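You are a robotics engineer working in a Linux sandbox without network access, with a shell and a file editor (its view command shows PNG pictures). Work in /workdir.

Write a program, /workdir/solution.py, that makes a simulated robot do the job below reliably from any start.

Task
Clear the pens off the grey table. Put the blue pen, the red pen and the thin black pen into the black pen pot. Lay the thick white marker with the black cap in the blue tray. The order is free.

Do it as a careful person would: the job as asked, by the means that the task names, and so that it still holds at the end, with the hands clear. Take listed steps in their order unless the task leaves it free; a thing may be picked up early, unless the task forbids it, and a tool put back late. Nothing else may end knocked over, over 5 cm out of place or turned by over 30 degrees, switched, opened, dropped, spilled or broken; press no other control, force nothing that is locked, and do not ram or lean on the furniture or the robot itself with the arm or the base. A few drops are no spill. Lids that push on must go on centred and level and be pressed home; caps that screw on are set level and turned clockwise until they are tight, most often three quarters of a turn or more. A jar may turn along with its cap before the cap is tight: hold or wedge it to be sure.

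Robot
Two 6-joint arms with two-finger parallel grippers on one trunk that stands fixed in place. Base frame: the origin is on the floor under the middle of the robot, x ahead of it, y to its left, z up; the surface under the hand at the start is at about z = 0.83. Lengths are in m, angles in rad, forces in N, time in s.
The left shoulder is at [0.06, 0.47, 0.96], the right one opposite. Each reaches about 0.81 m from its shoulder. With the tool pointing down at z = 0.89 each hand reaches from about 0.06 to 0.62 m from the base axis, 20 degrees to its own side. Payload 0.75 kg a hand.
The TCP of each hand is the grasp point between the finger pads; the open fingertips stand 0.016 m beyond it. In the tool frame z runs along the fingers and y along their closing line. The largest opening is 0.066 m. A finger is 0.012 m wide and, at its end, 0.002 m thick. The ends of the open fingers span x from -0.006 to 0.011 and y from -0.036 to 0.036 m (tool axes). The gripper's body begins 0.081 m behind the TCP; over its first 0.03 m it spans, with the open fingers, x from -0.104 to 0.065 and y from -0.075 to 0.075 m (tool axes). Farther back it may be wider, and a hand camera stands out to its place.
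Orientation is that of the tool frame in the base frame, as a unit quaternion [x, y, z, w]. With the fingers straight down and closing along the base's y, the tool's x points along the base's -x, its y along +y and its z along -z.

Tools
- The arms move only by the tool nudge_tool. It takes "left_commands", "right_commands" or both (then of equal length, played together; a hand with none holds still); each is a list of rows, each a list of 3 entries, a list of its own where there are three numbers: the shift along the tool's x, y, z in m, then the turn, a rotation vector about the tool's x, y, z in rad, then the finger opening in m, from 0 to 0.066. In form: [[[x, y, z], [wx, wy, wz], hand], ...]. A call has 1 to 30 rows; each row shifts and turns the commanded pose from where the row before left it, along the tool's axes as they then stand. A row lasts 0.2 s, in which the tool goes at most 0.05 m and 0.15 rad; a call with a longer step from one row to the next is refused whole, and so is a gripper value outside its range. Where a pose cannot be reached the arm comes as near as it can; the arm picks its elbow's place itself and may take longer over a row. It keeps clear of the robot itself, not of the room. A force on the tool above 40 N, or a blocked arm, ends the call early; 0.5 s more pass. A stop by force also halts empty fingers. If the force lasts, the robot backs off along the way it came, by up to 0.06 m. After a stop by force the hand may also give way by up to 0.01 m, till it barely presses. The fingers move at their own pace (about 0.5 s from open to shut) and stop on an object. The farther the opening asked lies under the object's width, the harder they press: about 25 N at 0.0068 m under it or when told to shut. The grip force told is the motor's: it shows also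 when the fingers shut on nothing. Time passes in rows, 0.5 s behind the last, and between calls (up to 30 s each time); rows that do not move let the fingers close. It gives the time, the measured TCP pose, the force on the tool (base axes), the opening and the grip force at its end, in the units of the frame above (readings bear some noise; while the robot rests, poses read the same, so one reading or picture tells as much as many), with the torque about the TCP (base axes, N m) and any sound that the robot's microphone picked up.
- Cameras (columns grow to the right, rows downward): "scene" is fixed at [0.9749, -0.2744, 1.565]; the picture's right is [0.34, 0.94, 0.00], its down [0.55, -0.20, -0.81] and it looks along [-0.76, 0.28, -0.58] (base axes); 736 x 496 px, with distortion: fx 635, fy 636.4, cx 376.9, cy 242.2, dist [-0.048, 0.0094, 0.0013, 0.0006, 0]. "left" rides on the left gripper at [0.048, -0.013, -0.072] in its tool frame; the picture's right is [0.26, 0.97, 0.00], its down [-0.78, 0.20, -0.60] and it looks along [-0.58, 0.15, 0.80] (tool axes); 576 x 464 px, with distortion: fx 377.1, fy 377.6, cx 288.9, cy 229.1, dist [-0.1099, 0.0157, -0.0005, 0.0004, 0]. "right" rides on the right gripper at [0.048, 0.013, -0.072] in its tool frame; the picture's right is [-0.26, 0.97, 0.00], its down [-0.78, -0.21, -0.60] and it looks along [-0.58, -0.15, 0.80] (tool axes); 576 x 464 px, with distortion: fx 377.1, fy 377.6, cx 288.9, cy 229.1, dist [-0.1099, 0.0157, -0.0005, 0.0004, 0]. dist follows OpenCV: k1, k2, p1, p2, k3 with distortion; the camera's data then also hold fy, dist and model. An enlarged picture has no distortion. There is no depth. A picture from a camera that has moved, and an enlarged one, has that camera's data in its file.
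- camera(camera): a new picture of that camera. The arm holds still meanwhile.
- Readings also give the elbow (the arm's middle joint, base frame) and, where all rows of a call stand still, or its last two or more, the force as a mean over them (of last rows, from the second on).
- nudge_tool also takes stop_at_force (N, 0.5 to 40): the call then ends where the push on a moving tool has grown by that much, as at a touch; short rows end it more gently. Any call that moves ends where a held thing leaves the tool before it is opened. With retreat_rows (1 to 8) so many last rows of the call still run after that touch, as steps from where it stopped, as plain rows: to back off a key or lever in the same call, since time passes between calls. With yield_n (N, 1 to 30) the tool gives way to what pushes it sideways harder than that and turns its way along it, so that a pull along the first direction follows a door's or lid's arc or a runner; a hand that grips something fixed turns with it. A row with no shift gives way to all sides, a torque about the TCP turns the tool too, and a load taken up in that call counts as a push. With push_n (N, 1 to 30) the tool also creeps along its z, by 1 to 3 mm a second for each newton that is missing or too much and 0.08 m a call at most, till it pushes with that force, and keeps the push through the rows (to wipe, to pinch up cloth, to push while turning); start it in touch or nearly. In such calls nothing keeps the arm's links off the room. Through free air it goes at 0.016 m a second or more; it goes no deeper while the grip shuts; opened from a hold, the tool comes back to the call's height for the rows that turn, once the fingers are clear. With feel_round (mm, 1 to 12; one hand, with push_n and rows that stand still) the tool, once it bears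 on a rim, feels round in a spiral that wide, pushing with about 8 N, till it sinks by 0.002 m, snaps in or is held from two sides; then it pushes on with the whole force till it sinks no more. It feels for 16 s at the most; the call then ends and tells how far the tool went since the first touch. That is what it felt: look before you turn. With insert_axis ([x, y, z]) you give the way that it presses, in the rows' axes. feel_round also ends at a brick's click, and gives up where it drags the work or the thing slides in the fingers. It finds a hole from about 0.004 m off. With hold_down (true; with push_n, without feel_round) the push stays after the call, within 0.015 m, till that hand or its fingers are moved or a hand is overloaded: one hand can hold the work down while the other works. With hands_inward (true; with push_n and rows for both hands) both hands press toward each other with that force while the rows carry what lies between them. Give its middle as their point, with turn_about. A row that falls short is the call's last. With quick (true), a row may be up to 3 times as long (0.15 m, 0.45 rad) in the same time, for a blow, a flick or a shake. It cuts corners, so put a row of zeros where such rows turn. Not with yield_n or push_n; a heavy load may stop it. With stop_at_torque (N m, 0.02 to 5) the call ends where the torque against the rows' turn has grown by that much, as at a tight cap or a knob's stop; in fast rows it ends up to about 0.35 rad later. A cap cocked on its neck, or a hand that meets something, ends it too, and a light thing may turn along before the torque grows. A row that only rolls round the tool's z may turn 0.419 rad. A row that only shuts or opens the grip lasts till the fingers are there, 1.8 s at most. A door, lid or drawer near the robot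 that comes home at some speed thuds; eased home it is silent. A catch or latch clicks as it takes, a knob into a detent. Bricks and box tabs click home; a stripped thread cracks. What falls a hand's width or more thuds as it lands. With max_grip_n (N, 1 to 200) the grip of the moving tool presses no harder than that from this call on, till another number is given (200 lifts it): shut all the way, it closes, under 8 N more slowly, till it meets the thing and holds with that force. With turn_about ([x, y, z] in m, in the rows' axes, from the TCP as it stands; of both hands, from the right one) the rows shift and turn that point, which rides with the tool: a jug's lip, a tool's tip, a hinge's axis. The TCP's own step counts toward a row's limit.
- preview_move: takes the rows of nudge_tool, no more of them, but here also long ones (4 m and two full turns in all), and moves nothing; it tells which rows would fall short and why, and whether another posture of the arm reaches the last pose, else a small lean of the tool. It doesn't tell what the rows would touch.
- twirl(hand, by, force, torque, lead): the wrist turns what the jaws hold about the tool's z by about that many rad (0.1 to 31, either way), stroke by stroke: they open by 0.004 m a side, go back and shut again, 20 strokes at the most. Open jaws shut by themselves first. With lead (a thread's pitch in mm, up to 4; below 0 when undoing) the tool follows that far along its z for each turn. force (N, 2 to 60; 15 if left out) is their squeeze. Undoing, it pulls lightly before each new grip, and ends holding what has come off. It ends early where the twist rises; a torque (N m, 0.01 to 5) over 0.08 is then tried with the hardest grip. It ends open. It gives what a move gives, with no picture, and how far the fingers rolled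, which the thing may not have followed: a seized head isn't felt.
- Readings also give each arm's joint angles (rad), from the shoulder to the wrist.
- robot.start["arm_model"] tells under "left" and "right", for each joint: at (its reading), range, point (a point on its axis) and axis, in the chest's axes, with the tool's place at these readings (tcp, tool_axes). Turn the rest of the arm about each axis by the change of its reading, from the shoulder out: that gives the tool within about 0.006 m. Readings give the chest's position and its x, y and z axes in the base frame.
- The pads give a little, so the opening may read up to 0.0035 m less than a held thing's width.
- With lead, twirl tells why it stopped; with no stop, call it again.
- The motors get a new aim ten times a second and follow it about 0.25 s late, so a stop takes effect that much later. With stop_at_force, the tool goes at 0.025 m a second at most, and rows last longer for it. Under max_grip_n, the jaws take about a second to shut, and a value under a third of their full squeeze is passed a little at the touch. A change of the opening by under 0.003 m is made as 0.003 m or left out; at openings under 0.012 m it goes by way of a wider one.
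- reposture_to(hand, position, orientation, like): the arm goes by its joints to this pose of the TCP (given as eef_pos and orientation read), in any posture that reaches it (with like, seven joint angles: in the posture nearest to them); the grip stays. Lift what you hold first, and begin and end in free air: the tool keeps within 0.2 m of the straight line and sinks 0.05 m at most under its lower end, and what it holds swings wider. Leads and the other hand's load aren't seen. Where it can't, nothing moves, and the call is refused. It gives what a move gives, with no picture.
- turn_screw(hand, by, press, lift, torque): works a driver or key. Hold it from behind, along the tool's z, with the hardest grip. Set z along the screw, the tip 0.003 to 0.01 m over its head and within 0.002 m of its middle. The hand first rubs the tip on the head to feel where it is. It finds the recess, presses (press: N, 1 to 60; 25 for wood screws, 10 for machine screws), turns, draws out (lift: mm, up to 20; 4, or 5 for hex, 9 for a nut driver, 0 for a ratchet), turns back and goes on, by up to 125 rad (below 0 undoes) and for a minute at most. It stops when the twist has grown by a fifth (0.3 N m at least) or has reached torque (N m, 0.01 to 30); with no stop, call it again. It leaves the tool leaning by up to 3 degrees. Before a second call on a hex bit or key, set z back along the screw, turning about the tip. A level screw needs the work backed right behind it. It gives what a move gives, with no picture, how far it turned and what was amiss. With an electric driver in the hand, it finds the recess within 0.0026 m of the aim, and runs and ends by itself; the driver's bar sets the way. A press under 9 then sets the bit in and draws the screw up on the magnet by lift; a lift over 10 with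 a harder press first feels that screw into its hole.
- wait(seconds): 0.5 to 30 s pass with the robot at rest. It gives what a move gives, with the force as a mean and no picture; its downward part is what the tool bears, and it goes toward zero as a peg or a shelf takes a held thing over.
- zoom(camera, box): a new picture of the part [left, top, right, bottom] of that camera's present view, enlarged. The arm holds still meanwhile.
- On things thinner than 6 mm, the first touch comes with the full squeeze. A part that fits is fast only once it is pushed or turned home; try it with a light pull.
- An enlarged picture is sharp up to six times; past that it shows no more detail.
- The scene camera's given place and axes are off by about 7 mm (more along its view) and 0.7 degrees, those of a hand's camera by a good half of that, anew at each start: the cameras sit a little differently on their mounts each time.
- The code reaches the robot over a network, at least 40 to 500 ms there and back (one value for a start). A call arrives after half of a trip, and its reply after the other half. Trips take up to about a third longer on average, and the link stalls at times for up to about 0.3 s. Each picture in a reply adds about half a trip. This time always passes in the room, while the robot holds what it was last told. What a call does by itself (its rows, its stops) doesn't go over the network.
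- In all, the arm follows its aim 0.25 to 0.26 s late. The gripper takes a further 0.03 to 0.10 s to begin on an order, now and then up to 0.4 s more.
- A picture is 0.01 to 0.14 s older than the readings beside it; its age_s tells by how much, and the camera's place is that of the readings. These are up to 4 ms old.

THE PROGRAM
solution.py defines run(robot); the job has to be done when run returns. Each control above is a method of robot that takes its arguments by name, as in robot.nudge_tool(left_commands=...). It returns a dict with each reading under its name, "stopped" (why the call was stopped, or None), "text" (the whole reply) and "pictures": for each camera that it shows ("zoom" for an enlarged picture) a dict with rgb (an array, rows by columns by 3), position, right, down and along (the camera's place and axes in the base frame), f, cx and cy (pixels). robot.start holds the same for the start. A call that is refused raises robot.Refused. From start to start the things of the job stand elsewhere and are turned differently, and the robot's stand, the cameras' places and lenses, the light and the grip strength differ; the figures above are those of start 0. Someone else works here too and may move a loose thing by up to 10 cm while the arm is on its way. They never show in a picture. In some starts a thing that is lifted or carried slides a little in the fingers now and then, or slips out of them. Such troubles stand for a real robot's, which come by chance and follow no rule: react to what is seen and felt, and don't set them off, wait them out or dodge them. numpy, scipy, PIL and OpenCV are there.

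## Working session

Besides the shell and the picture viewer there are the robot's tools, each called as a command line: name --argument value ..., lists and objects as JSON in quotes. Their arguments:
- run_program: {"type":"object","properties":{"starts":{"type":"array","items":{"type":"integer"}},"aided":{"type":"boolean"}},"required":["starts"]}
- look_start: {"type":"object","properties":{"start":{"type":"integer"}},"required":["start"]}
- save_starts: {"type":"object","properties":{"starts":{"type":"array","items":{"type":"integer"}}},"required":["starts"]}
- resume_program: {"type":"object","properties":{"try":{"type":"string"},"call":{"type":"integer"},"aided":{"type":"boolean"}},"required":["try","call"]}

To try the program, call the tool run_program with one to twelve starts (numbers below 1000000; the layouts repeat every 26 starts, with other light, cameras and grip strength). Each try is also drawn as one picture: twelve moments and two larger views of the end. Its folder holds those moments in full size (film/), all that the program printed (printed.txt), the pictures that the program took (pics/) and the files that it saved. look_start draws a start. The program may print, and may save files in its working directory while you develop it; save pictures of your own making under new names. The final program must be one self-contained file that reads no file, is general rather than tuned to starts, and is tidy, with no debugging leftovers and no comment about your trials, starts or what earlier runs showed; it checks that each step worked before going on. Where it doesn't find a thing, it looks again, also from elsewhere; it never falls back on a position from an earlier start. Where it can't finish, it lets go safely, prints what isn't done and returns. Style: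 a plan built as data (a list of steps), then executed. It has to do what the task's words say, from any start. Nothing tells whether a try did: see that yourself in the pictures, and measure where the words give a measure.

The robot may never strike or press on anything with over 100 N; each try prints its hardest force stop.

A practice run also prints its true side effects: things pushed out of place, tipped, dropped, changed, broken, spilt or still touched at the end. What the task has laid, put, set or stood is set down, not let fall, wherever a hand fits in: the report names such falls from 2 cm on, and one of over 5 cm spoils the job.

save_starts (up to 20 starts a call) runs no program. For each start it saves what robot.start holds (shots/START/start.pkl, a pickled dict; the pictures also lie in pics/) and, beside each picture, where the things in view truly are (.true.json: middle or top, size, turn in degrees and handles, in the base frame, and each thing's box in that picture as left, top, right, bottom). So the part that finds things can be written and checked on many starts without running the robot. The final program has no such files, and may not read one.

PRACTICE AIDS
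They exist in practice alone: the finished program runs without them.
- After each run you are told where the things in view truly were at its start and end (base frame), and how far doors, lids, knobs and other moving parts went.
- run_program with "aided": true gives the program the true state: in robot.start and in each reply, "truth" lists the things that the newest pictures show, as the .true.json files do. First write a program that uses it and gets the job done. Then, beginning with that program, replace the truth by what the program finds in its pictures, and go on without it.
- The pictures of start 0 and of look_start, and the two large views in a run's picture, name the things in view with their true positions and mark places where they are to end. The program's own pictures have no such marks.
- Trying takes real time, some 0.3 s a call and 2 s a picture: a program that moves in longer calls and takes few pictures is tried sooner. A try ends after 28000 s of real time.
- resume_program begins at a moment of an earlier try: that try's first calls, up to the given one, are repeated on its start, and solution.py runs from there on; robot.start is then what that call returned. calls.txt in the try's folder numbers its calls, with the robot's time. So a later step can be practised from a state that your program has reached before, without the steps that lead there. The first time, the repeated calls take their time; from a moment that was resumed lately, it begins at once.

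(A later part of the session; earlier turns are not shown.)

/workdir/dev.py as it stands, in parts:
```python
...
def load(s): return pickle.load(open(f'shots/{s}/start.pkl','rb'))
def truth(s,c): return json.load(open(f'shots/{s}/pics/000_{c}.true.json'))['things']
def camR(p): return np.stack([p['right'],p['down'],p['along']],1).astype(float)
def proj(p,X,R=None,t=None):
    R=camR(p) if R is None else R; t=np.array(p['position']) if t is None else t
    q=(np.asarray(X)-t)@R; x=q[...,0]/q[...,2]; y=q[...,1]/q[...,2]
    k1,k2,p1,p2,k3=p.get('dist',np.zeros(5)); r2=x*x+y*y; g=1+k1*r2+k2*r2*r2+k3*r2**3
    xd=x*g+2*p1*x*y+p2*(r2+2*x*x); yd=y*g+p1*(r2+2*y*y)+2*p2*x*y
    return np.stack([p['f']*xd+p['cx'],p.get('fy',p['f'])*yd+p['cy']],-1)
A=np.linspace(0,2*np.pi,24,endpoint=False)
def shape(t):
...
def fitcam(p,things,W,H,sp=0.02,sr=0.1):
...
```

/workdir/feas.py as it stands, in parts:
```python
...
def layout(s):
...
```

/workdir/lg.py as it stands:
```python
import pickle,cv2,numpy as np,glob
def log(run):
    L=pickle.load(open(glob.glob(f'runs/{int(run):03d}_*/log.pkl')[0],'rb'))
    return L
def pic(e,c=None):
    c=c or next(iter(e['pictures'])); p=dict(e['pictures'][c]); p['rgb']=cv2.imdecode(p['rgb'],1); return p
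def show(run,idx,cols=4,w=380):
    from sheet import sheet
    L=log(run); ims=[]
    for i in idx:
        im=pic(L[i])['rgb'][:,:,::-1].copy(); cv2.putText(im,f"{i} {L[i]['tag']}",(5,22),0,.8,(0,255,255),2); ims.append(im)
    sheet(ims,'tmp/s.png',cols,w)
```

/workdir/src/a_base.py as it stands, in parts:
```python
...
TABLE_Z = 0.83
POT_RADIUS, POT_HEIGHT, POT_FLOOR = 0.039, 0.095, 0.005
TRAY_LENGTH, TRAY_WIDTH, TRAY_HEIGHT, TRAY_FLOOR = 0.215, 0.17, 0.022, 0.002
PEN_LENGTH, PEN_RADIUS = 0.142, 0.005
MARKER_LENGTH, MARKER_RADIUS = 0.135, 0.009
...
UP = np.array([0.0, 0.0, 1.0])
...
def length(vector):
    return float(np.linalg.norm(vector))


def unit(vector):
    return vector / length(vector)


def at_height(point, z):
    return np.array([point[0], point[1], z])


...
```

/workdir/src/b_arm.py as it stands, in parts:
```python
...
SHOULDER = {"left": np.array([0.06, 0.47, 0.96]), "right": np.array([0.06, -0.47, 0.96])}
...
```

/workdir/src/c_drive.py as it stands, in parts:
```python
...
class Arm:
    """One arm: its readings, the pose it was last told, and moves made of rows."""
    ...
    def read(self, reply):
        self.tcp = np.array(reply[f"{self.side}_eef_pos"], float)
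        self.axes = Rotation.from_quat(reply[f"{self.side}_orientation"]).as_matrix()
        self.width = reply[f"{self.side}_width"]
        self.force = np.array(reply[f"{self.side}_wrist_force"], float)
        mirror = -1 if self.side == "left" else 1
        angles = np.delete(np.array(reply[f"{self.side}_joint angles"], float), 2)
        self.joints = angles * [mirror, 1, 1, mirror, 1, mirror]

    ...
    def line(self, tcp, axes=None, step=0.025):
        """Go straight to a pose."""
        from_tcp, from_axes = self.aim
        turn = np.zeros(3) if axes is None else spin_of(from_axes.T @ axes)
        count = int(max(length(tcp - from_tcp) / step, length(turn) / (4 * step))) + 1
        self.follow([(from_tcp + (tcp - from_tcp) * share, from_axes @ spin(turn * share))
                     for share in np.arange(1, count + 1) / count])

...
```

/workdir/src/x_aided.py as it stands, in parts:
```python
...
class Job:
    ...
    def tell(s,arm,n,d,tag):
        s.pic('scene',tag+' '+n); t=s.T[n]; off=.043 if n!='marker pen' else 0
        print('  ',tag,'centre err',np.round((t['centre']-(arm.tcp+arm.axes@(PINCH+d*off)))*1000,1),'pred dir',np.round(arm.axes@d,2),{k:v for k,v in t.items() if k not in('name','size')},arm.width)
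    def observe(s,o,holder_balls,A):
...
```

```bash
cd /workdir; for s in 10 13 17 23; do echo == $s; grep -v "^\.\.\.\|^$" runs/007_start$s/printed.txt | awk '/^     0\.9|^     0\.8[4-9]/{ if ($0 !~ /XX/) next } {print}' | grep -v "observer\|^   lifted\|^   open\|^   back\|^   pot\|  width" | sed "s/pred dir.*foot_top_z'://; s/centre err//" | cut -c1-120 | grep -v "^     0.83[28]" ; done
```

```text
== 10
marker pen right cost 0.0 tilt 15 0
  touch dz -7.4 lag 8.3 steps 5 [ 0.7 -0.1 12.5] [ 0.7  1.6 -7.4]
   hover  [-2.9  5.9  2.5]  [0.921, 0.955]} 0.0156
  touch dz -0.6 lag 6.4 steps 3 [-1.4  0.7 20.3]
   done  [   0.9    8.  -137.5]  [0.834, 0.852]} 0.0398
red left cost 0.0 tilt 35 0
  touch dz 4.2 lag 7.2 steps 2 [-16.4  13.2   5.4] [ 1.8 -1.5  4.2]
  insert cost 0.0 lean 8
   hover  [ -5.7 -10.6  14. ]  [0.993, 1.135]} 0.0082
     0.826 [1.2 0.5 7.8] [ 1.8 -5.2  5.8]
     0.82 [ 1.5 -0.5  8. ] [ 2.5 -4.3  5.5]
   in  [ -9.5 -14.2  11.6]  [0.838, 0.981]} 0.0082
black left cost 0.0 tilt 35 0
  touch dz 6.3 lag 9.2 steps 1 [ 1.2  4.4 13.6] [ 0.1 -0.1  6.3]
  insert cost 0.0 lean 8
   hover  [ -6.7 -11.2   9. ]  [0.988, 1.13]} 0.0082
     0.826 [ 1.5 -0.3  7.8] [ 1.4 -5.1  6. ]
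     0.82 [ 2.1 -1.1  8.4] [ 1.6 -4.5  5.9]
   in  [-12.  -14.6   7.2]  [0.835, 0.977]} 0.0082
blue left cost 0.0 tilt 35 0
  touch dz 6.4 lag 8.9 steps 7 [ 4.5 -0.2 10.2] [ 5.9 -3.5  6.4]
  insert cost 0.0 lean 8
   hover  [-4.7 -9.   7.3]  [0.987, 1.129]} 0.0086
     0.826 [1.1 0.1 7.5] [ 0.4 -4.4  6.1]
     0.82 [1.4 1.  8.3] [ 1.1 -4.5  6.3]
   in  [ 0.4 12.3 -3.7]  [0.832, 0.958]} 0.0086
== 13
marker pen right cost 0.0 tilt 15 0
  touch dz -5.3 lag 5.5 steps 6 [-0.6 -1.8 15.3] [ 1.8  2.6 -5.3]
   hover  [ 2.8 -2.1  3.5]  [0.932, 0.956]} 0.0154
  touch dz -2.1 lag 7.9 steps 4 [-2.4  2.5 21.6]
   done  [   6.3   -2.  -140.9]  [0.831, 0.854]} 0.0406
red right cost 0.0 tilt 35 0
MOVED [ 0.365 -0.197  0.835] [0.285, -0.24, 0.836]
red right cost 0.0 tilt 35 0
  touch dz -3.9 lag 6.9 steps 5 [ 0.9 -3.4 16.6] [ 1.   0.1 -3.9]
  insert cost 0.0 lean 8
   hover  [ 4.2 -7.8  1.1]  [0.979, 1.122]} 0.0081
     0.826 [ 0.5 -1.2  5.1] [0.6 3.9 8.9]
     0.82 [ 2.1 -0.3 10.6] [ 0.4  4.6 11.6]
   in  [ 3.9 -6.7  2.9]  [0.833, 0.976]} 0.0081
black left cost 0.1 tilt 35 0
  touch dz 5.8 lag 7.1 steps 1 [-3.6  9.4 13.6] [ 1.  -2.4  5.8]
  insert cost 0.0 lean 8
   hover  [ 2.3 -3.4  5.8]  [0.986, 1.129]} 0.0087
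     0.826 [-0.1 -0.   6. ] [ 0.3 -3.9  5.1]
     0.82 [ 0.5 -1.   8.3] [-0.5 -3.3  7.5]
   in  [ 3.3 -4.8  6.3]  [0.833, 0.976]} 0.0087
blue left cost 0.0 tilt 35 0
  touch dz -3.8 lag 7.9 steps 4 [-5.3 -2.6 17.7] [ 0.6 -1.1 -3.8]
  insert cost 0.0 lean 8
   hover  [ 6.5 -6.3  7.1]  [0.987, 1.13]} 0.0081
     0.826 [1.3 0.6 7.4] [-0.7 -3.4  5.4]
     0.82 [1.4 0.  7.3] [ 0.9 -3.5  5.6]
   in  [ 0.6 -6.6  8.3]  [0.835, 0.976]} 0.0081
== 17
marker pen right cost 0.0 tilt 15 0
  touch dz -4.0 lag 10.3 steps 11 [ 3.7  5.5 14.6] [ 6.5  5.2 -4. ]
   hover  [ 2.6 -3.4  3.5]  [0.928, 0.953]} 0.0155
  touch dz -2.8 lag 7.2 steps 4 [ 0.  -1.1 17.3]
   done  [   6.1   -1.  -140.7]  [0.834, 0.852]} 0.0403
red left cost 0.1 tilt 35 0
  touch dz 3.1 lag 6.8 steps 2 [-3.1  8.3  5.4] [ 2.  -1.6  3.1]
  insert cost 0.0 lean 8
   hover  [ 3.9  8.7 -4.5]  [0.975, 1.116]} 0.0109
     0.826 [ 1.2  0.  11.3] [ 1.  -2.9  8.9]
     0.82 [ 2.7 -0.6 16.7] [ 0.5 -2.4 11. ]
   in  [ 5.6 10.2 -3.2]  [0.833, 0.974]} 0.0109
black left cost 0.0 tilt 35 0
  touch dz -0.9 lag 8.6 steps 4 [-6.7  3.8 12.4] [ 3.6 -1.5 -0.9]
  insert cost 0.0 lean 8
   hover  [7.6 7.6 8.8]  [0.989, 1.131]} 0.0081
     0.826 [ 1.1 -0.4  8.2] [ 1.3 -3.   6.6]
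     0.82 [ 1.4 -0.2  8.2] [ 1.6 -2.7  4.7]
   in  [ 9.8  7.7 11.4]  [0.839, 0.981]} 0.0081
blue left cost 1.1 tilt 15 0
MOVED [0.26  0.139 0.835] [0.257, 0.073, 0.835]
blue left cost 1.0 tilt 15 0
  touch dz 1.1 lag 8.2 steps 3 [-1.9  3.3 12.6] [ 1.7 -2.3  1.1]
  insert cost 0.0 lean 8
   hover  [ 6.3  8.7 -2.6]  [0.978, 1.119]} 0.0081
     0.826 [ 0.7 -1.   7.9] [ 0.7 -2.1  5.8]
     0.82 [ 0.9 -1.8 11.2] [ 1.7 -2.6  7.8]
   in  [7.8 7.2 2.3]  [0.833, 0.975]} 0.0081
== 23
marker pen right cost 0.6 tilt 15 0
  touch dz 4.9 lag 11.0 steps 1 [ 4.3  6.1 13.3] [0.1 0.7 4.9]
   hover  [ 1.4 -6.6 -1.1]  [0.927, 0.948]} 0.0155
  touch dz 1.9 lag 11.9 steps 4 [ 0.4 -1.8 22.4]
   done  [  -4.7   -1.6 -140.3]  [0.829, 0.856]} 0.0395
red right cost 0.4 tilt 35 0
  touch dz 3.7 lag 8.2 steps 2 [ -7.9 -11.    7.4] [2.1 3.  3.7]
red left cost 0.3 tilt 35 0
  touch dz 0.6 lag 5.7 steps 3 [-0.2 -5.   5.3] [-1.  -4.1  0.6]
  insert cost 0.0 lean 8
   hover  [8.5 1.4 8.1]  [0.986, 1.129]} 0.0111
     0.826 [ 2.2 -0.9  6.4] [ 0.1 -3.6  5.8]
     0.82 [ 1.7 -0.4  5.7] [0.2 0.  5.4]
   in  [10.2 -1.2  8.9]  [0.834, 0.976]} 0.0111
black left cost 0.0 tilt 35 0
  touch dz 3.6 lag 5.5 steps 1 [-5.8  4.5 13. ] [-1.1  2.1  3.6]
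  insert cost 0.0 lean 8
   hover  [6.8 0.5 2. ]  [0.98, 1.122]} 0.0079
     0.826 [ 2.2 -0.3  5.6] [ 1.9 -2.9  5.1]
     0.82 [ 3.2 -0.4 11. ] [-0.1 -2.9 10.8]
   in  [ 8.1 -2.   3.5]  [0.833, 0.976]} 0.0079
blue left cost 0.0 tilt 35 0
  touch dz 2.8 lag 7.7 steps 2 [ 1.9  4.4 14.7] [ 1.8 -0.5  2.8]
  insert cost 0.0 lean 8
      [163] t=195.7 stopped in row 1 (left hand): the held thing left the tool; the commanded pose is now the measured o
FAIL Trouble('the right arm stopped in row 1 (left hand): the held thing left the tool; the commanded pose is now the me
```

```bash
cd /workdir; sed -i 's/def log(run):/def log(run,start="*"):/; s#{int(run):03d}_\*/#{int(run):03d}_start{start}/#; s/def show(run,idx,cols=4,w=380):/def show(run,idx,cols=4,w=380,start="*"):/; s/L=log(run); ims/L=log(run,start); ims/' lg.py
cat > t1.py <<'E'
from dev import *
from lg import *
L=pickle.load(open('runs/004_start0/log.pkl','rb'))
d=load(0); x,_,_=fitcam(d['pictures']['scene'],truth(0,'scene'),736,496)
rows=[]
for k,c,yaw in((0,[.394,-.003,.835],26),(0,[.371,-.1,.839],25),(1,[.42,.293,.835],95),(1,[.224,.343,.835],-75)):
    p=L[k][1]['pictures']['zoom']; R=Rot.from_rotvec(x[:3]).as_matrix()@camR(p); t=p['position']+x[3:]
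    u=np.array([np.cos(np.radians(yaw)),np.sin(np.radians(yaw)),0]); w=np.cross(u,np.array(c)-t); w/=np.linalg.norm(w)
    S,W=np.meshgrid(np.arange(-.085,.085,.00015),np.arange(-.013,.013,.00015)); uv=proj(p,np.array(c)+S[...,None]*u+W[...,None]*w,R,t).astype(np.float32)
    im=cv2.remap(p['rgb'][:,:,::-1].copy(),uv[...,0],uv[...,1],cv2.INTER_CUBIC); im=np.clip(im*1.4,0,255).astype(np.uint8)
    for s in range(-80,81,10): X=int((s+85)/.15); cv2.line(im,(X,0),(X,10),(0,255,255)); cv2.putText(im,str(s),(X-10,22),0,.4,(0,255,255))
    rows.append(im)
# finger outline
ims=[]
for L,i in((log(6),53),(log(6),71),(log(7,13),[i for i,e in enumerate(log(7,13)) if e['tag']=='stub red'][0])):
    e=L[i]; h=list(e['pictures'])[0]; p=pic(e); st=e['state']; R=Rot.from_quat(st[h+'_orientation']).as_matrix(); w=st[h+'_width']
    K=np.array([[p['f'],0,p['cx']],[0,p['fy'],p['cy']],[0,0,1]]); im=cv2.undistort(np.clip(p['rgb'][:,:,::-1]*1.8,0,255).astype(np.uint8),K,p['dist']); q={**p,'dist':np.zeros(5)}
    for sg in(1,-1):
        P=np.array([[x,sg*(w/2+y),z] for z,xs,ys in((.016,(-.004,.007),(0,.003)),(-.035,(-.017,.02),(0,.024))) for x in xs for y in ys])
        uv=proj(q,st[h+'_eef_pos']+P@R.T); cv2.polylines(im,[cv2.convexHull(uv.astype(np.int32))],True,(0,255,0))
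    ims.append(cv2.resize(im,(378,304)))
cv2.imwrite('tmp/s.png',np.vstack(rows+[np.hstack(ims)[:,:rows[0].shape[1]]]))
E
python3 t1.py
```

```text
(no output)
```

View /workdir/tmp/s.png

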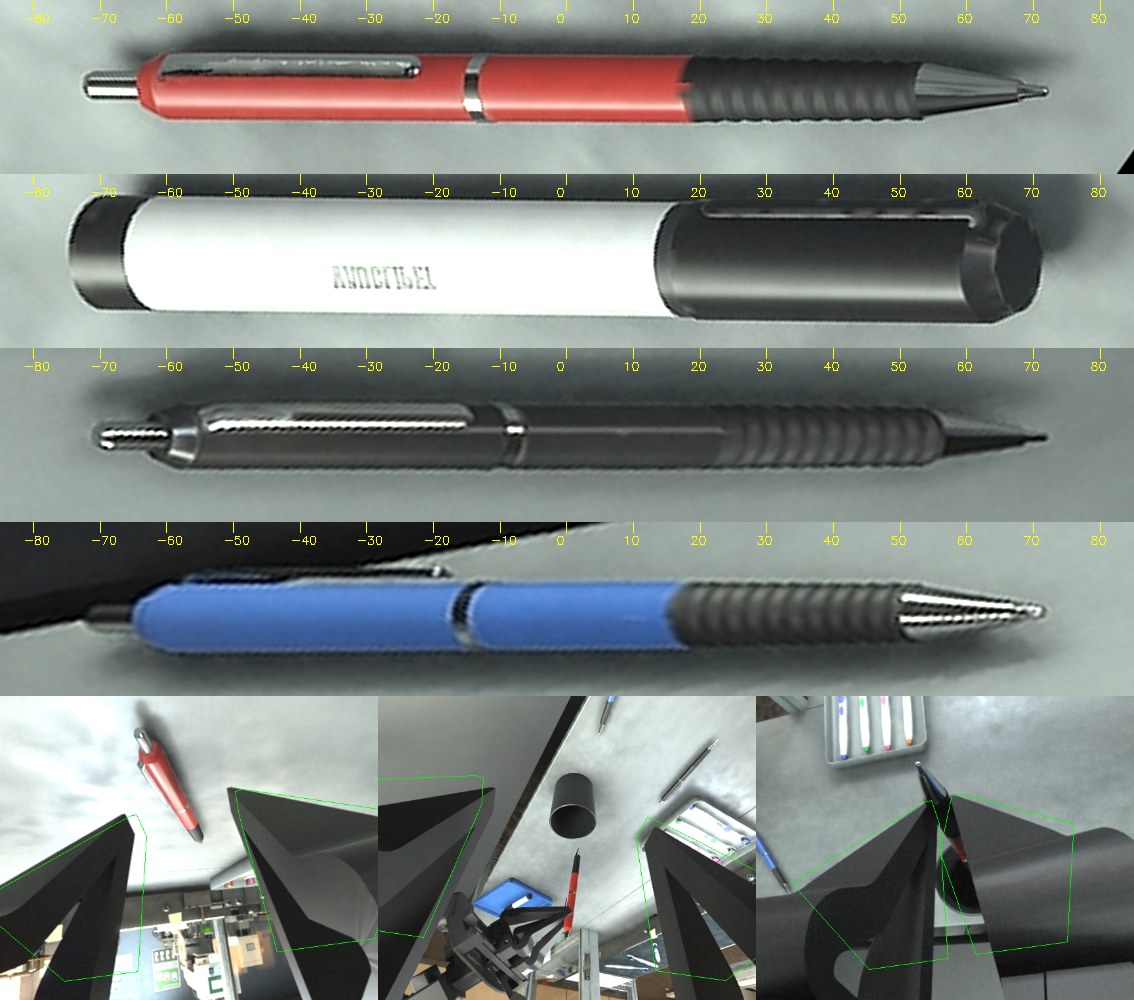

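```bash
cd /workdir; cat > t2.py <<'E'
from dev import *
from scipy.optimize import minimize
M={}
for h in('left','right'):
    S=[];O=[];A=[]
    for s in range(40):
        d=load(s); p=d['pictures'][h]; K=np.array([[p['f'],0,p['cx']],[0,p['fy'],p['cy']],[0,0,1]])
        g=cv2.undistort(p['rgb'],K,p['dist']).astype(np.float32).max(2); S.append(g<0.55*np.percentile(g[:150],60))
        R=Rot.from_quat(d[h+'_orientation']).as_matrix(); O.append(R.T@(p['position']-d[h+'_eef_pos'])); A.append(R.T@camR(p))
    M[h]=(np.mean(S,0),np.mean(O,0),np.mean(A,0),{**p,'dist':np.zeros(5)}); print(np.round(np.std(O,0)*1000,1),M[h][1])
def draw(h,x,w=.066):
    m,o,a,q=M[h]; im=np.zeros(m.shape,np.uint8); x=x/1000
    for sg in(1,-1):
        P=np.array([[xx,sg*(w/2+y+x[6]),z] for z,xs,ys in((.016+x[7],x[0:2],(0,x[2])),(-.045,x[3:5],(0,x[5]))) for xx in xs for y in ys])
        cv2.fillConvexPoly(im,cv2.convexHull((proj(q,P,a,o)*16).astype(np.int32)),255,cv2.LINE_AA,4)
    return im/255.
f=lambda x:sum(np.sum((draw(h,x)-(M[h][0]>.55))[:310]**2) for h in M)
x=np.array([-4,7,3,-17,20,24,0,0.])
for i in range(3): o=minimize(f,x,method='Nelder-Mead',options=dict(initial_simplex=np.vstack([x,x+np.eye(8)*2]),maxiter=1200)); x=o.x
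print(np.round(x,1),o.fun)
cv2.imwrite('tmp/s.png',np.hstack([np.dstack([M[h][0],M[h][0],draw(h,x)])*255 for h in M]))
E
python3 t2.py
```

```text
[0.7 0.8 0.2] [ 0.04843548 -0.01272968 -0.07236706]
[0.5 0.3 0.4] [ 0.04842983  0.01286471 -0.07124185]
[ -0.6   7.8  -6.1 -19.1  19.6  24.8   5.7  -2.8] 2306.087104959631[ WARN:0@3.051] global loadsave.cpp:1063 imwrite_ Unsupported depth image for selected encoder is fallbacked to CV_8U.
```

View /workdir/tmp/s.png

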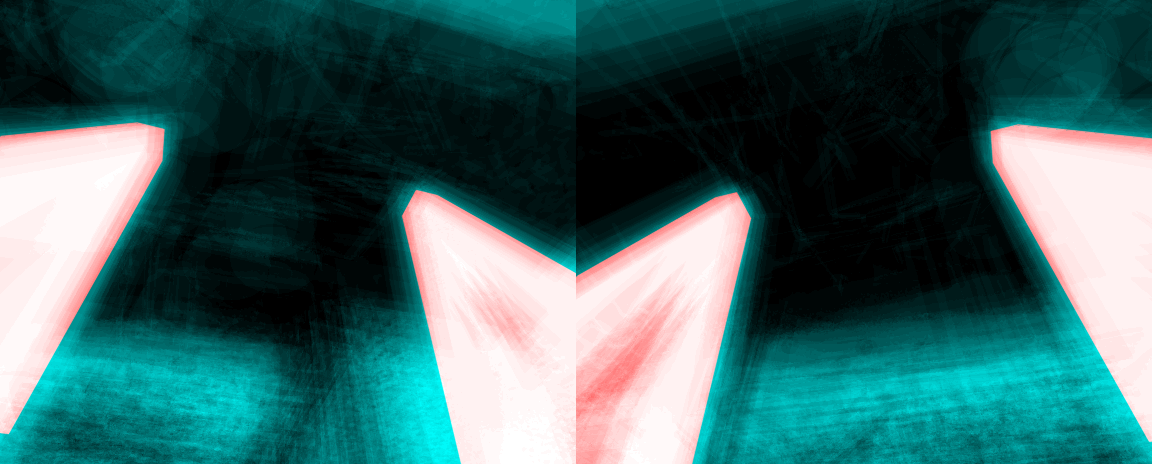

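```bash
cd /workdir; cat > src/d_see.py <<'E'

# ---------------------------------------------------------------- pictures

SEARCH_AREA = ((0.15, 0.68), (-0.68, 0.56))
UNKNOWN = 0.3  # Evidence runs up to 1 for a full match; what is hidden counts this much.


class View:
    """A picture without distortion, as maps of features that are NaN where the view is blocked."""

    def __init__(self, picture):
        self.origin = np.array(picture["position"], float)
        self.axes = np.column_stack([picture["right"], picture["down"], picture["along"]])
        self.focal, self.middle = picture["f"], np.array([picture["cx"] + 20, picture["cy"] + 20])
        lens = np.array([[self.focal, 0, picture["cx"]],
                         [0, picture.get("fy", self.focal), picture["cy"]], [0, 0, 1]], float)
        pinhole = np.array([[self.focal, 0, self.middle[0]], [0, self.focal, self.middle[1]], [0, 0, 1]])
        rows, columns = picture["rgb"].shape[:2]
        maps = cv2.initUndistortRectifyMap(lens, np.array(picture.get("dist", np.zeros(5)), float), None,
                                           pinhole, (columns + 40, rows + 40), cv2.CV_32FC1)
        smooth = cv2.GaussianBlur(picture["rgb"].astype(np.float32), (0, 0), 0.6)
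        self.colour = np.log(cv2.remap(smooth, *maps, cv2.INTER_LINEAR, borderValue=(np.nan,) * 3) + 10)
        red, green, blue = self.colour.transpose(2, 0, 1)
        most, least = self.colour.max(2), self.colour.min(2)
        self.maps = {"red": red - np.maximum(green, blue), "blue": blue - red,
                     "white": least, "black": 0.5 * least - 1.5 * most}

    def pixels(self, points):
        seen = (points - self.origin).astype(np.float32) @ self.axes.astype(np.float32)
        return seen[..., :2] * (self.focal / np.maximum(seen[..., 2:], 1e-3)) + self.middle.astype(np.float32)

    def sample(self, feature, points):
        where = np.clip(self.pixels(points).reshape(-1, 2), -9, 9999).astype(np.float32)
        block = np.resize(where, (len(where) // 1024 + 1, 1024, 2))
        values = cv2.remap(self.maps[feature], block, None, cv2.INTER_LINEAR, borderValue=np.nan)
        return values.ravel()[:len(where)].reshape(points.shape[:-1])

    def evidence(self, feature, contrast, inside, outside):
        """How far the feature is stronger at the inside points than at the outside points."""
        step = (self.sample(feature, inside) - self.sample(feature, outside)) / contrast
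        return np.nan_to_num(np.tanh(1.5 * np.maximum(step, -0.2)), nan=UNKNOWN)

    def grain(self, points):
        """The width of a pixel at these points."""
        return np.linalg.norm(points - self.origin, axis=-1) / self.focal

    def hide(self, points, margin):
        """Block out the convex hull of the points, and a margin of pixels round it."""
        points = points[(points - self.origin) @ self.axes[:, 2] > 0.015]
        if len(points) > 2:
            hull = cv2.convexHull(np.clip(self.pixels(points), -5000, 5000).astype(np.int32))
            mask = np.zeros(self.colour.shape[:2], np.uint8)
            cv2.fillConvexPoly(mask, hull, 1)
            cv2.polylines(mask, [hull], True, 1, 2 * margin + 1)
            for values in self.maps.values():
                values[mask > 0] = np.nan

    def hide_balls(self, balls):
        ring = circle(12)[:, :2] @ self.axes[:, :2].T
        for *centre, radius in balls:
            if (centre - self.origin) @ self.axes[:, 2] > radius:
                self.hide(centre + ring * radius, 4)

    def hide_cylinder(self, centre, radius, top):
        self.hide(np.vstack([at_height(centre, z) + circle(16) * radius for z in (TABLE_Z, top)]), 1)


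def circle(count):
    return headings(np.arange(count) * 2 * np.pi / count)


def headings(angles):
    return np.stack([np.cos(angles), np.sin(angles), np.zeros_like(angles)], -1)


def table_grid(spacing, z):
    x, y = np.meshgrid(*(np.arange(low, high, spacing) for low, high in SEARCH_AREA))
    return np.column_stack([x.ravel(), y.ravel(), np.full(x.size, z)])


def climb(score, starts, spread, rounds=9, keep=10, children=40):
    """The best parameters near the starts, by random steps that shrink as the match is tightened."""
    chance = np.random.default_rng(0)
    best = np.atleast_2d(starts)
    for turn in range(rounds):
        steps = chance.normal(size=(keep * children, len(spread))) * spread * 0.72 ** turn
        cloud = np.vstack([best, np.resize(best, steps.shape) + steps])
        values = score(cloud, max(0.0, 1 - turn / (rounds - 4)))
        best = cloud[np.argsort(-values)[:keep]]
    return best[0], float(values.max())


def distinct(guesses, values, count, apart):
    """The best few guesses whose places, in the first two columns, lie apart."""
    chosen, values = [], values.copy()
    while len(chosen) < count and np.isfinite(values).any():
        chosen.append(guesses[np.argmax(values)])
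        values[np.linalg.norm(guesses[:, :2] - chosen[-1][:2], axis=1) < apart] = -np.inf
    return chosen


def finger_corners(opening, side):
    """Corners of a finger's end and of its root in the tool frame."""
    return np.array([[x, side * (opening / 2 + y), z]
                     for z, xs, ys in ((0.0145, (-0.001, 0.0075), (0.0, 0.004)),
                                       (-0.045, (-0.019, 0.0195), (0.005, 0.03)))
                     for x in xs for y in ys])


def camera_offset(view, arm):
    """How far a hand's camera sits from its stated place, from the outline of the open fingers."""
    edges, outward = [], []
    for side in (1, -1):
        corners = finger_corners(arm.width, side)
        for first, normal in ((0, [-1, -side, 0]), (3, [1, side, 0])):
            edges += [corners[first] + (corners[first + 4] - corners[first]) * share
                      for share in np.linspace(0.03, 0.4, 10)]
            outward += [normal] * 10
    edges, outward = arm.tcp + np.array(edges) @ arm.axes.T, np.array(outward) @ arm.axes.T

    def score(offsets, slack):
        points, reach = edges - (offsets @ view.axes.T)[:, None], outward * (0.0004 + 0.0015 * slack)
        return (view.evidence("black", 0.6, points - reach, points + reach).mean(1)
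                - 0.01 * np.sum((offsets / 0.003) ** 2, axis=1))

    offset, value = climb(score, np.zeros(3), np.full(3, 0.002))
    return arm.axes.T @ view.axes @ offset, value


# ---------------------------------------------------------------- finding pens and the marker

@dataclass(frozen=True)
class Kind:
    """A kind of stick. Each section is (feature, full contrast, from, to) along it from its middle."""
    name: str
    length: float
    radius: float
    sections: tuple
    ends: tuple  # Where it has lost its full width, at either end.


def pen_kind(colour, contrast):
    return Kind(f"{colour} pen", PEN_LENGTH, PEN_RADIUS,
                ((colour, contrast, -0.060, 0.019), ("black", 0.45, 0.023, 0.053)), (-0.067, 0.065))


RED_PEN, BLUE_PEN, BLACK_PEN = pen_kind("red", 0.5), pen_kind("blue", 0.5), pen_kind("black", 0.45)
MARKER = Kind("marker", MARKER_LENGTH, MARKER_RADIUS,
              (("white", 0.3, -0.058, 0.016), ("black", 0.6, 0.022, 0.064)), (-0.071, 0.072))


@dataclass
class Stick:
    """A pen or the marker where it was seen."""
    kind: Kind
    centre: np.ndarray
    direction: np.ndarray
    score: float = 0.0

    def balls(self):
        along = np.linspace(-0.5, 0.5, 17)[:, None] * (self.kind.length - 2 * self.kind.radius)
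        return np.column_stack([self.centre + along * self.direction, np.full(17, self.kind.radius)])


def stick_score(view, kind, centres, directions, slack, spacing=0.004):
    """How well the picture shows such a stick at each pose: each section stands out from both
    its sides, and nothing of the sort goes on beyond the ends."""
    across = np.cross(directions, centres - view.origin)
    across /= np.linalg.norm(across, axis=1, keepdims=True)
    facing = np.cross(directions, across) * 0.7 * kind.radius
    margin = np.maximum(1.2 * view.grain(centres), 0.0012) + slack * 0.003
    inner = across * np.maximum(kind.radius - margin, 0.2 * kind.radius)[:, None]
    outer = across * (kind.radius + margin + 0.5 * view.grain(centres))[:, None]

    def stands_out(feature, contrast, places, lift=1):
        axis = (centres + lift * facing)[:, None] + np.asarray(places)[:, None] * directions[:, None]
        sides = [view.evidence(feature, contrast, axis + side * inner[:, None], axis + side * outer[:, None])
                 for side in (1, -1)]
        return 0.7 * np.minimum(*sides) + 0.3 * np.maximum(*sides)

    parts = [stands_out(feature, contrast, np.linspace(a, b, int((b - a) / spacing) + 2)).mean(1)
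             for feature, contrast, a, b in kind.sections]
    overrun = []
    for end, (feature, contrast, _, _) in zip(kind.ends, kind.sections):
        places = end + np.sign(end) * (np.array([0.0, 0.003, 0.012, 0.02]) + slack * 0.006)
        beyond = np.minimum(stands_out(feature, contrast, places), stands_out(feature, contrast, places, -1))
        overrun.append(np.maximum(beyond - 0.15, 0).mean(1))
    return (0.5 * np.mean(parts, 0) + 0.25 * (parts[0] + np.min(parts, 0))
            - 0.15 * np.sum(overrun, 0) - 0.5 * np.max(overrun, 0))


def stick_guesses(view, kind):
    """Rough poses (x, y, yaw) of sticks on the table."""
    grid = table_grid(0.004, TABLE_Z + kind.radius)
    ring = circle(8)[:, :2] @ view.axes[:, :2].T * (2.2 * kind.radius)
    yaws, guesses = np.arange(40) * np.pi / 20, []
    for feature, contrast, a, b in kind.sections:
        steps = view.sample(feature, grid)[:, None] - view.sample(feature, grid[:, None] + ring)
        strength = np.sort(np.clip(np.nan_to_num(steps / contrast), 0, 2), axis=1)[:, 2:6].mean(1)
        seeds = np.argsort(-strength)[:500]
        places = grid[seeds[strength[seeds] > 0.25], None] - headings(yaws) * (a + b) / 2
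        places[..., 2] = yaws
        guesses.append(places.reshape(-1, 3))
    guesses = np.vstack(guesses)
    centres = guesses * [1, 1, 0] + UP * (TABLE_Z + kind.radius)
    return distinct(guesses, stick_score(view, kind, centres, headings(guesses[:, 2]), 1, 0.014), 6, 0.025)


def fit_stick(view, kind, guess, hand=None, table=TABLE_Z, doubt=0.005):
    """The stick near a guess. For a hand's camera, hand is the TCP: the table's height is known
    there within doubt, and its slope only within some degrees."""
    level = table + kind.radius

    def poses(values):
        x, y, yaw, stretch, slope = values.T
        centres = np.column_stack([x, y, np.full(len(x), level)])
        directions = headings(yaw) * np.cos(slope)[:, None] + UP * np.sin(slope)[:, None]
        return view.origin + (centres - view.origin) * (1 + stretch[:, None]), directions

    def score(values, slack):
        centres, directions = poses(values)
        match = stick_score(view, kind, centres, directions, slack)
        if hand is None:
            return match
        along = np.sum(((hand - centres) * directions)[:, :2], axis=1).clip(-0.07, 0.07)
        nearest = centres + directions * along[:, None]
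        allowed = doubt + 0.05 * np.linalg.norm((nearest - hand)[:, :2], axis=1)
        return match - 0.015 * (((nearest[:, 2] - level) / allowed) ** 2 + (values[:, 4] / 0.06) ** 2)

    loose = 0 if hand is None else 1
    best, value = climb(score, [*guess, 0, 0], np.array([0.006, 0.006, 0.07, 0.04 * loose, 0.04 * loose]),
                        rounds=9 + 3 * loose)
    centres, directions = poses(best[None])
    return Stick(kind, centres[0], directions[0], value)


# ---------------------------------------------------------------- finding the pot and the tray

def pot_score(view, feet, slack):
    """How well the picture shows the pot standing on each of these points."""
    toward = view.origin - feet
    azimuth = np.arctan2(toward[:, 1], toward[:, 0])[:, None]
    graze = np.arccos(np.minimum(POT_RADIUS / np.linalg.norm(toward[:, :2], axis=1), 0.9))[:, None]
    margin = (np.maximum(1.5 * view.grain(feet), 0.0012) + slack * 0.006)[:, None, None]
    fan, ladder = np.linspace(-1, 1, 11), np.linspace(0.1, 0.9, 6) * POT_HEIGHT

    def edge(angles, heights, inside, outside, feature="black", contrast=0.5):
        radial, axis = headings(angles), feet[:, None] + UP * np.asarray(heights)[..., None]
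        return view.evidence(feature, contrast, axis + radial * (POT_RADIUS + inside),
                             axis + radial * (POT_RADIUS + outside)).mean(1)

    foot = edge(azimuth + fan * graze, 0.0, -1.5 * margin, 1.5 * margin)
    walls = [edge(azimuth + side * graze + 0 * ladder, ladder, -margin, margin) for side in (1, -1)]
    far_rim = edge(azimuth + np.pi + fan * 1.3, POT_HEIGHT, -0.002 - 1.5 * margin, 1.5 * margin)
    mouth = edge(azimuth + fan * 1.2, POT_HEIGHT, -0.002 - 1.5 * margin, -0.001, contrast=0.3)
    lip = edge(azimuth + np.pi + fan * 1.3, POT_HEIGHT, -0.002 - 1.5 * margin, -0.001, contrast=0.3)
    return 0.3 * foot + 0.15 * np.sum(walls, 0) + 0.2 * np.maximum(far_rim, lip) + 0.2 * mouth


def fit_pot(view, near=None, reach=0.05):
    """The middle of the pot's foot and its score, anywhere or near a given place."""
    grid = table_grid(0.008, TABLE_Z)
    if near is not None:
        grid = grid[np.linalg.norm((grid - near)[:, :2], axis=1) < reach]

    def feet(values):
        places = np.column_stack([values[:, :2], np.full(len(values), TABLE_Z)])
        return view.origin + (places - view.origin) * (1 + values[:, 2:])

    def score(values, slack):
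        return pot_score(view, feet(values), slack) - 0.01 * ((feet(values)[:, 2] - TABLE_Z) / 0.01) ** 2

    fits = [climb(score, [*guess[:2], 0], np.array([0.005, 0.005, 0.015]))
            for guess in distinct(grid, pot_score(view, grid, 1), 4, 0.02)]
    best, value = max(fits, key=lambda fit: fit[1])
    return feet(best[None])[0], value


def tray_score(view, poses, slack):
    """How well the picture shows the blue tray at each pose (x, y, yaw of its long side)."""
    centres = poses * [1, 1, 0] + UP * TABLE_Z
    margin = (np.maximum(2 * view.grain(centres), 0.003) + slack * 0.014)[:, None, None]
    edges = []
    for quarter in range(4):
        out, along = (headings(poses[:, 2] + turns * np.pi / 2)[:, None] for turns in (quarter, quarter + 1))
        depth, breadth = (TRAY_WIDTH, TRAY_LENGTH) if quarter % 2 else (TRAY_LENGTH, TRAY_WIDTH)
        edge = centres[:, None] + out * depth / 2 + along * breadth * np.linspace(-0.42, 0.42, 8)[:, None]
        edge = edge + UP * TRAY_HEIGHT * (np.sum((edge - view.origin) * out, axis=2, keepdims=True) > 0)
        edges.append(view.evidence("blue", 0.4, edge - out * margin, edge + out * margin).mean(1))
    return np.mean(edges, 0)


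def fit_tray(view):
    """The tray's pose (x, y, yaw) and its score."""
    grid = table_grid(0.015, TABLE_Z)
    blue = np.nan_to_num(view.sample("blue", grid), nan=np.inf)
    grid = grid[blue > np.median(np.append(blue[np.isfinite(blue)], 0)) + 0.15]
    guesses = np.array([[x, y, yaw] for x, y, _ in grid for yaw in np.arange(15) * np.pi / 15] + [[0.0] * 3])
    fits = [climb(lambda poses, slack: tray_score(view, poses, slack), guess, np.array([0.01, 0.01, 0.1]))
            for guess in distinct(guesses, tray_score(view, guesses, 1), 3, 0.03)]
    return max(fits, key=lambda fit: fit[1])

E
cat > vt.py <<'E'
import time,json,pickle,sys
exec(''.join(open(f'src/{n}.py').read() for n in('a_base','b_arm','c_drive','d_see')))
from dev import load,truth
from feas import layout
class Fake: pass
def arms_of(state):
    f=Fake(); f.start=state; A={h:Arm(f,h) for h in SHOULDER}
    for a in A.values(): a.opening=a.width
    return A
def hide_fingers(v,a):
    for side in(1,-1):
        c=finger_corners(a.width,side); c=np.vstack([c,c[4:]*[1.15,1,0]+[0,0,-.06]]); v.hide(a.tcp+c@a.axes.T,6)
def mkview(p,cam,state,cal=True):
    v=View(p); A=arms_of(state)
    for h,a in A.items():
        if h==cam:
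            if cal and a.width>.024: v.cal=camera_offset(v,a); v.origin=v.origin+a.axes@v.cal[0]
            hide_fingers(v,a)
        elif cal: v.hide_balls(a.balls())
    return v,A
def canvas(v):
    im=np.nan_to_num(np.exp(v.colour)-10)[:,:,::-1]*1.3; im[np.isnan(v.maps['red'])]*=[1,.6,1]
    return np.ascontiguousarray(np.clip(im,0,255).astype(np.uint8))
def poly(im,v,P,col,closed=True): cv2.polylines(im,[(v.pixels(np.array(P))*16).astype(np.int32)],closed,col,1,cv2.LINE_AA,4)
def draw_stick(im,v,s,col=(0,255,0)):
    w=unit(np.cross(s.direction,s.centre-v.origin))*s.kind.radius; u=s.direction; c=s.centre
    a,b=(-.063,.054) if s.kind!=MARKER else(-.0675,.0675)
    poly(im,v,[c+u*a+w,c+u*b+w,c+u*s.kind.length/2,c+u*b-w,c+u*a-w],col)
def draw_pot(im,v,f):
    for z in(0,POT_HEIGHT): poly(im,v,f+UP*z+circle(32)*POT_RADIUS,(0,255,255))
if __name__=='__main__':
  for s in range(int(sys.argv[1]),int(sys.argv[2])):
    d=load(s); v,A=mkview(d['pictures']['scene'],'scene',d); L=layout(s%26); t0=time.time()
    get=lambda n:[t for t in L if t['name']==n]
    f,sc=fit_pot(v); out=f"{s:2d} pot {sc:.2f} {length((f-get('pen pot')[0]['centre'])[:2])*1000:3.0f}"
    tr,sc=fit_tray(v); t=get('blue tray')[0]; out+=f" tray {sc:.2f} {length(tr[:2]-t.get('centre',t.get('top'))[:2])*1000:3.0f} {(np.degrees(tr[2])-t['yaw'])%180-90:3.0f}"
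    v.hide_cylinder(f,.041,.927)
    for k,t in zip((BLUE_PEN,BLACK_PEN,RED_PEN,MARKER),get('pen')+get('marker pen')):
        F=[fit_stick(v,k,g) for g in stick_guesses(v,k)]; e=[length((x.centre-t['centre'])[:2]) for x in F]
        good=max([x.score for x,q in zip(F,e) if q<.04],default=0); bad=max([x.score for x,q in zip(F,e) if q>=.04],default=0)
        out+=f" | {k.name[:4]} {good:.2f}/{bad:.2f}"+('!' if good<bad+.15 else ' ')
    print(out,f'{time.time()-t0:.1f}s')
E
python3 vt.py 0 40
```

```text
 0 pot 0.90  22 tray 0.90  19  -0 | blue 0.89/0.67  | blac 0.67/0.79! | red  0.83/0.44  | mark 0.87/0.58  2.8s
 1 pot 0.89  14 tray 0.94  12  -0 | blue 0.70/0.50  | blac 0.77/0.87! | red  0.84/0.39  | mark 0.78/0.67! 3.3s
 2 pot 0.96  16 tray 0.97  35   0 | blue 0.00/0.36! | blac 0.88/0.77! | red  0.88/0.37  | mark 0.93/0.58  3.4s
 3 pot 0.95  16 tray 0.99  17   0 | blue 0.86/0.47  | blac 0.93/0.86! | red  0.89/0.43  | mark 0.89/0.61  3.0s
 4 pot 0.96  25 tray 0.98  34  -0 | blue 0.80/0.40  | blac 0.91/0.79! | red  0.75/0.53  | mark 0.87/0.66  2.6s
 5 pot 0.96  11 tray 0.94   7   1 | blue 0.87/0.47  | blac 0.00/0.78! | red  0.87/0.38  | mark 0.79/0.54  3.3s
 6 pot 0.96  20 tray 0.97  19  -0 | blue 0.84/0.49  | blac 0.90/0.75  | red  0.94/0.58  | mark 0.94/0.58  3.3s
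 7 pot 0.93   7 tray 0.98   5  -1 | blue 0.78/0.46  | blac 0.00/0.89! | red  0.87/0.42  | mark 0.92/0.55  2.6s
 8 pot 0.93   4 tray 0.98   2   1 | blue 0.84/0.47  | blac 0.81/0.94! | red  0.87/0.39  | mark 0.93/0.62  2.6s
 9 pot 0.87  13 tray 0.98   6  -1 | blue 0.87/0.52  | blac 0.00/0.83! | red  0.87/0.45  | mark 0.92/0.62  3.0s
10 pot 0.90  22 tray 0.97  32  -1 | blue 0.84/0.65  | blac 0.00/0.77! | red  0.75/0.38  | mark 0.77/0.57  3.2s
11 pot 0.83  18 tray 0.88  17  -1 | blue 0.65/0.58! | blac 0.83/0.78! | red  0.85/0.42  | mark 0.56/0.55! 3.3s
12 pot 0.95  12 tray 0.91  15   0 | blue 0.78/0.46  | blac 0.65/0.69! | red  0.89/0.36  | mark 0.92/0.36  3.7s
13 pot 0.94  12 tray 0.89  10  -0 | blue 0.90/0.54  | blac 0.89/0.84! | red  0.88/0.41  | mark 0.49/0.59! 3.6s
14 pot 0.93   2 tray 0.92  11   1 | blue 0.82/0.45  | blac 0.75/0.85! | red  0.84/0.40  | mark 0.89/0.56  3.4s
15 pot 0.90  16 tray 0.60  19  -0 | blue 0.85/0.36  | blac 0.83/0.80! | red  0.90/0.73  | mark 0.86/0.56  3.4s
16 pot 0.86   9 tray 0.93   9   0 | blue 0.85/0.59  | blac 0.94/0.93! | red  0.87/0.51  | mark 0.76/0.66! 3.4s
17 pot 0.89  15 tray 0.61  17   1 | blue 0.81/0.48  | blac 0.74/0.80! | red  0.89/0.40  | mark 0.72/0.51  3.1s
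18 pot 0.84  12 tray 0.94  10  -1 | blue 0.87/0.48  | blac 0.88/0.81! | red  0.88/0.36  | mark 0.72/0.48  2.8s
19 pot 0.94   6 tray 0.98   6   0 | blue 0.69/0.51  | blac 0.88/0.85! | red  0.90/0.37  | mark 0.82/0.54  2.9s
20 pot 0.97  14 tray 0.64  12   1 | blue 0.75/0.46  | blac 0.87/0.69  | red  0.92/0.34  | mark 0.68/0.62! 2.5s
21 pot 0.95  12 tray 0.98  11   0 | blue 0.67/0.47  | blac 0.00/0.87! | red  0.80/0.41  | mark 0.79/0.61  3.4s
22 pot 0.93   9 tray 0.96  10   1 | blue 0.84/0.34  | blac 0.93/0.81! | red  0.58/0.47! | mark 0.88/0.55  3.5s
23 pot 0.95  12 tray 0.98  10   0 | blue 0.90/0.53  | blac 0.81/0.80! | red  0.88/0.48  | mark 0.00/0.52! 3.5s
24 pot 0.94   6 tray 0.98   3  -0 | blue 0.86/0.56  | blac 0.00/0.92! | red  0.91/0.45  | mark 0.71/0.47  3.4s
25 pot 0.82  15 tray 0.97  11  -0 | blue 0.85/0.60  | blac 0.83/0.91! | red  0.83/0.62  | mark 0.66/0.59! 3.5s
26 pot 0.90  11 tray 0.74  15  -0 | blue 0.88/0.78! | blac 0.00/0.85! | red  0.87/0.46  | mark 0.00/0.60! 3.5s
27 pot 0.94  17 tray 0.97  17  -0 | blue 0.73/0.54  | blac 0.69/0.89! | red  0.85/0.38  | mark 0.74/0.55  3.5s
28 pot 0.96  28 tray 0.96  42  -1 | blue 0.50/0.42! | blac 0.87/0.80! | red  0.43/0.85! | mark 0.91/0.56  3.4s
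29 pot 0.96  11 tray 0.99  12  -0 | blue 0.85/0.45  | blac 0.93/0.81! | red  0.86/0.44  | mark 0.90/0.53  3.3s
30 pot 0.97  10 tray 0.67   7   1 | blue 0.79/0.59  | blac 0.00/0.96! | red  0.80/0.36  | mark 0.84/0.71! 3.3s
31 pot 0.93  11 tray 0.97  13   0 | blue 0.87/0.53  | blac 0.00/0.73! | red  0.91/0.50  | mark 0.73/0.57  3.4s
32 pot 0.96  10 tray 0.64  24  -2 | blue 0.88/0.41  | blac 0.79/0.77! | red  0.87/0.61  | mark 0.78/0.77! 3.6s
33 pot 0.91  13 tray 0.97   4  -2 | blue 0.86/0.53  | blac 0.76/0.84! | red  0.88/0.38  | mark 0.90/0.44  3.3s
34 pot 0.96  11 tray 0.99   6  -1 | blue 0.86/0.59  | blac 0.00/0.88! | red  0.92/0.48  | mark 0.89/0.48  2.8s
35 pot 0.87   3 tray 0.98   6   1 | blue 0.87/0.55  | blac 0.00/0.81! | red  0.89/0.44  | mark 0.93/0.62  3.4s
36 pot 0.96  21 tray 0.97  31  -1 | blue 0.80/0.37  | blac 0.91/0.94! | red  0.85/0.46  | mark 0.94/0.74  3.4s
37 pot 0.93   4 tray 0.98   6  -1 | blue 0.79/0.55  | blac 0.87/0.86! | red  0.88/0.36  | mark 0.62/0.53! 2.7s
38 pot 0.92  15 tray 0.95  15   1 | blue 0.71/0.54  | blac 0.78/0.80! | red  0.86/0.37  | mark 0.74/0.46  3.0s
39 pot 0.91   6 tray 0.96   4  -1 | blue 0.89/0.59  | blac 0.93/0.85! | red  0.89/0.36  | mark 0.55/0.56! 2.7s
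```

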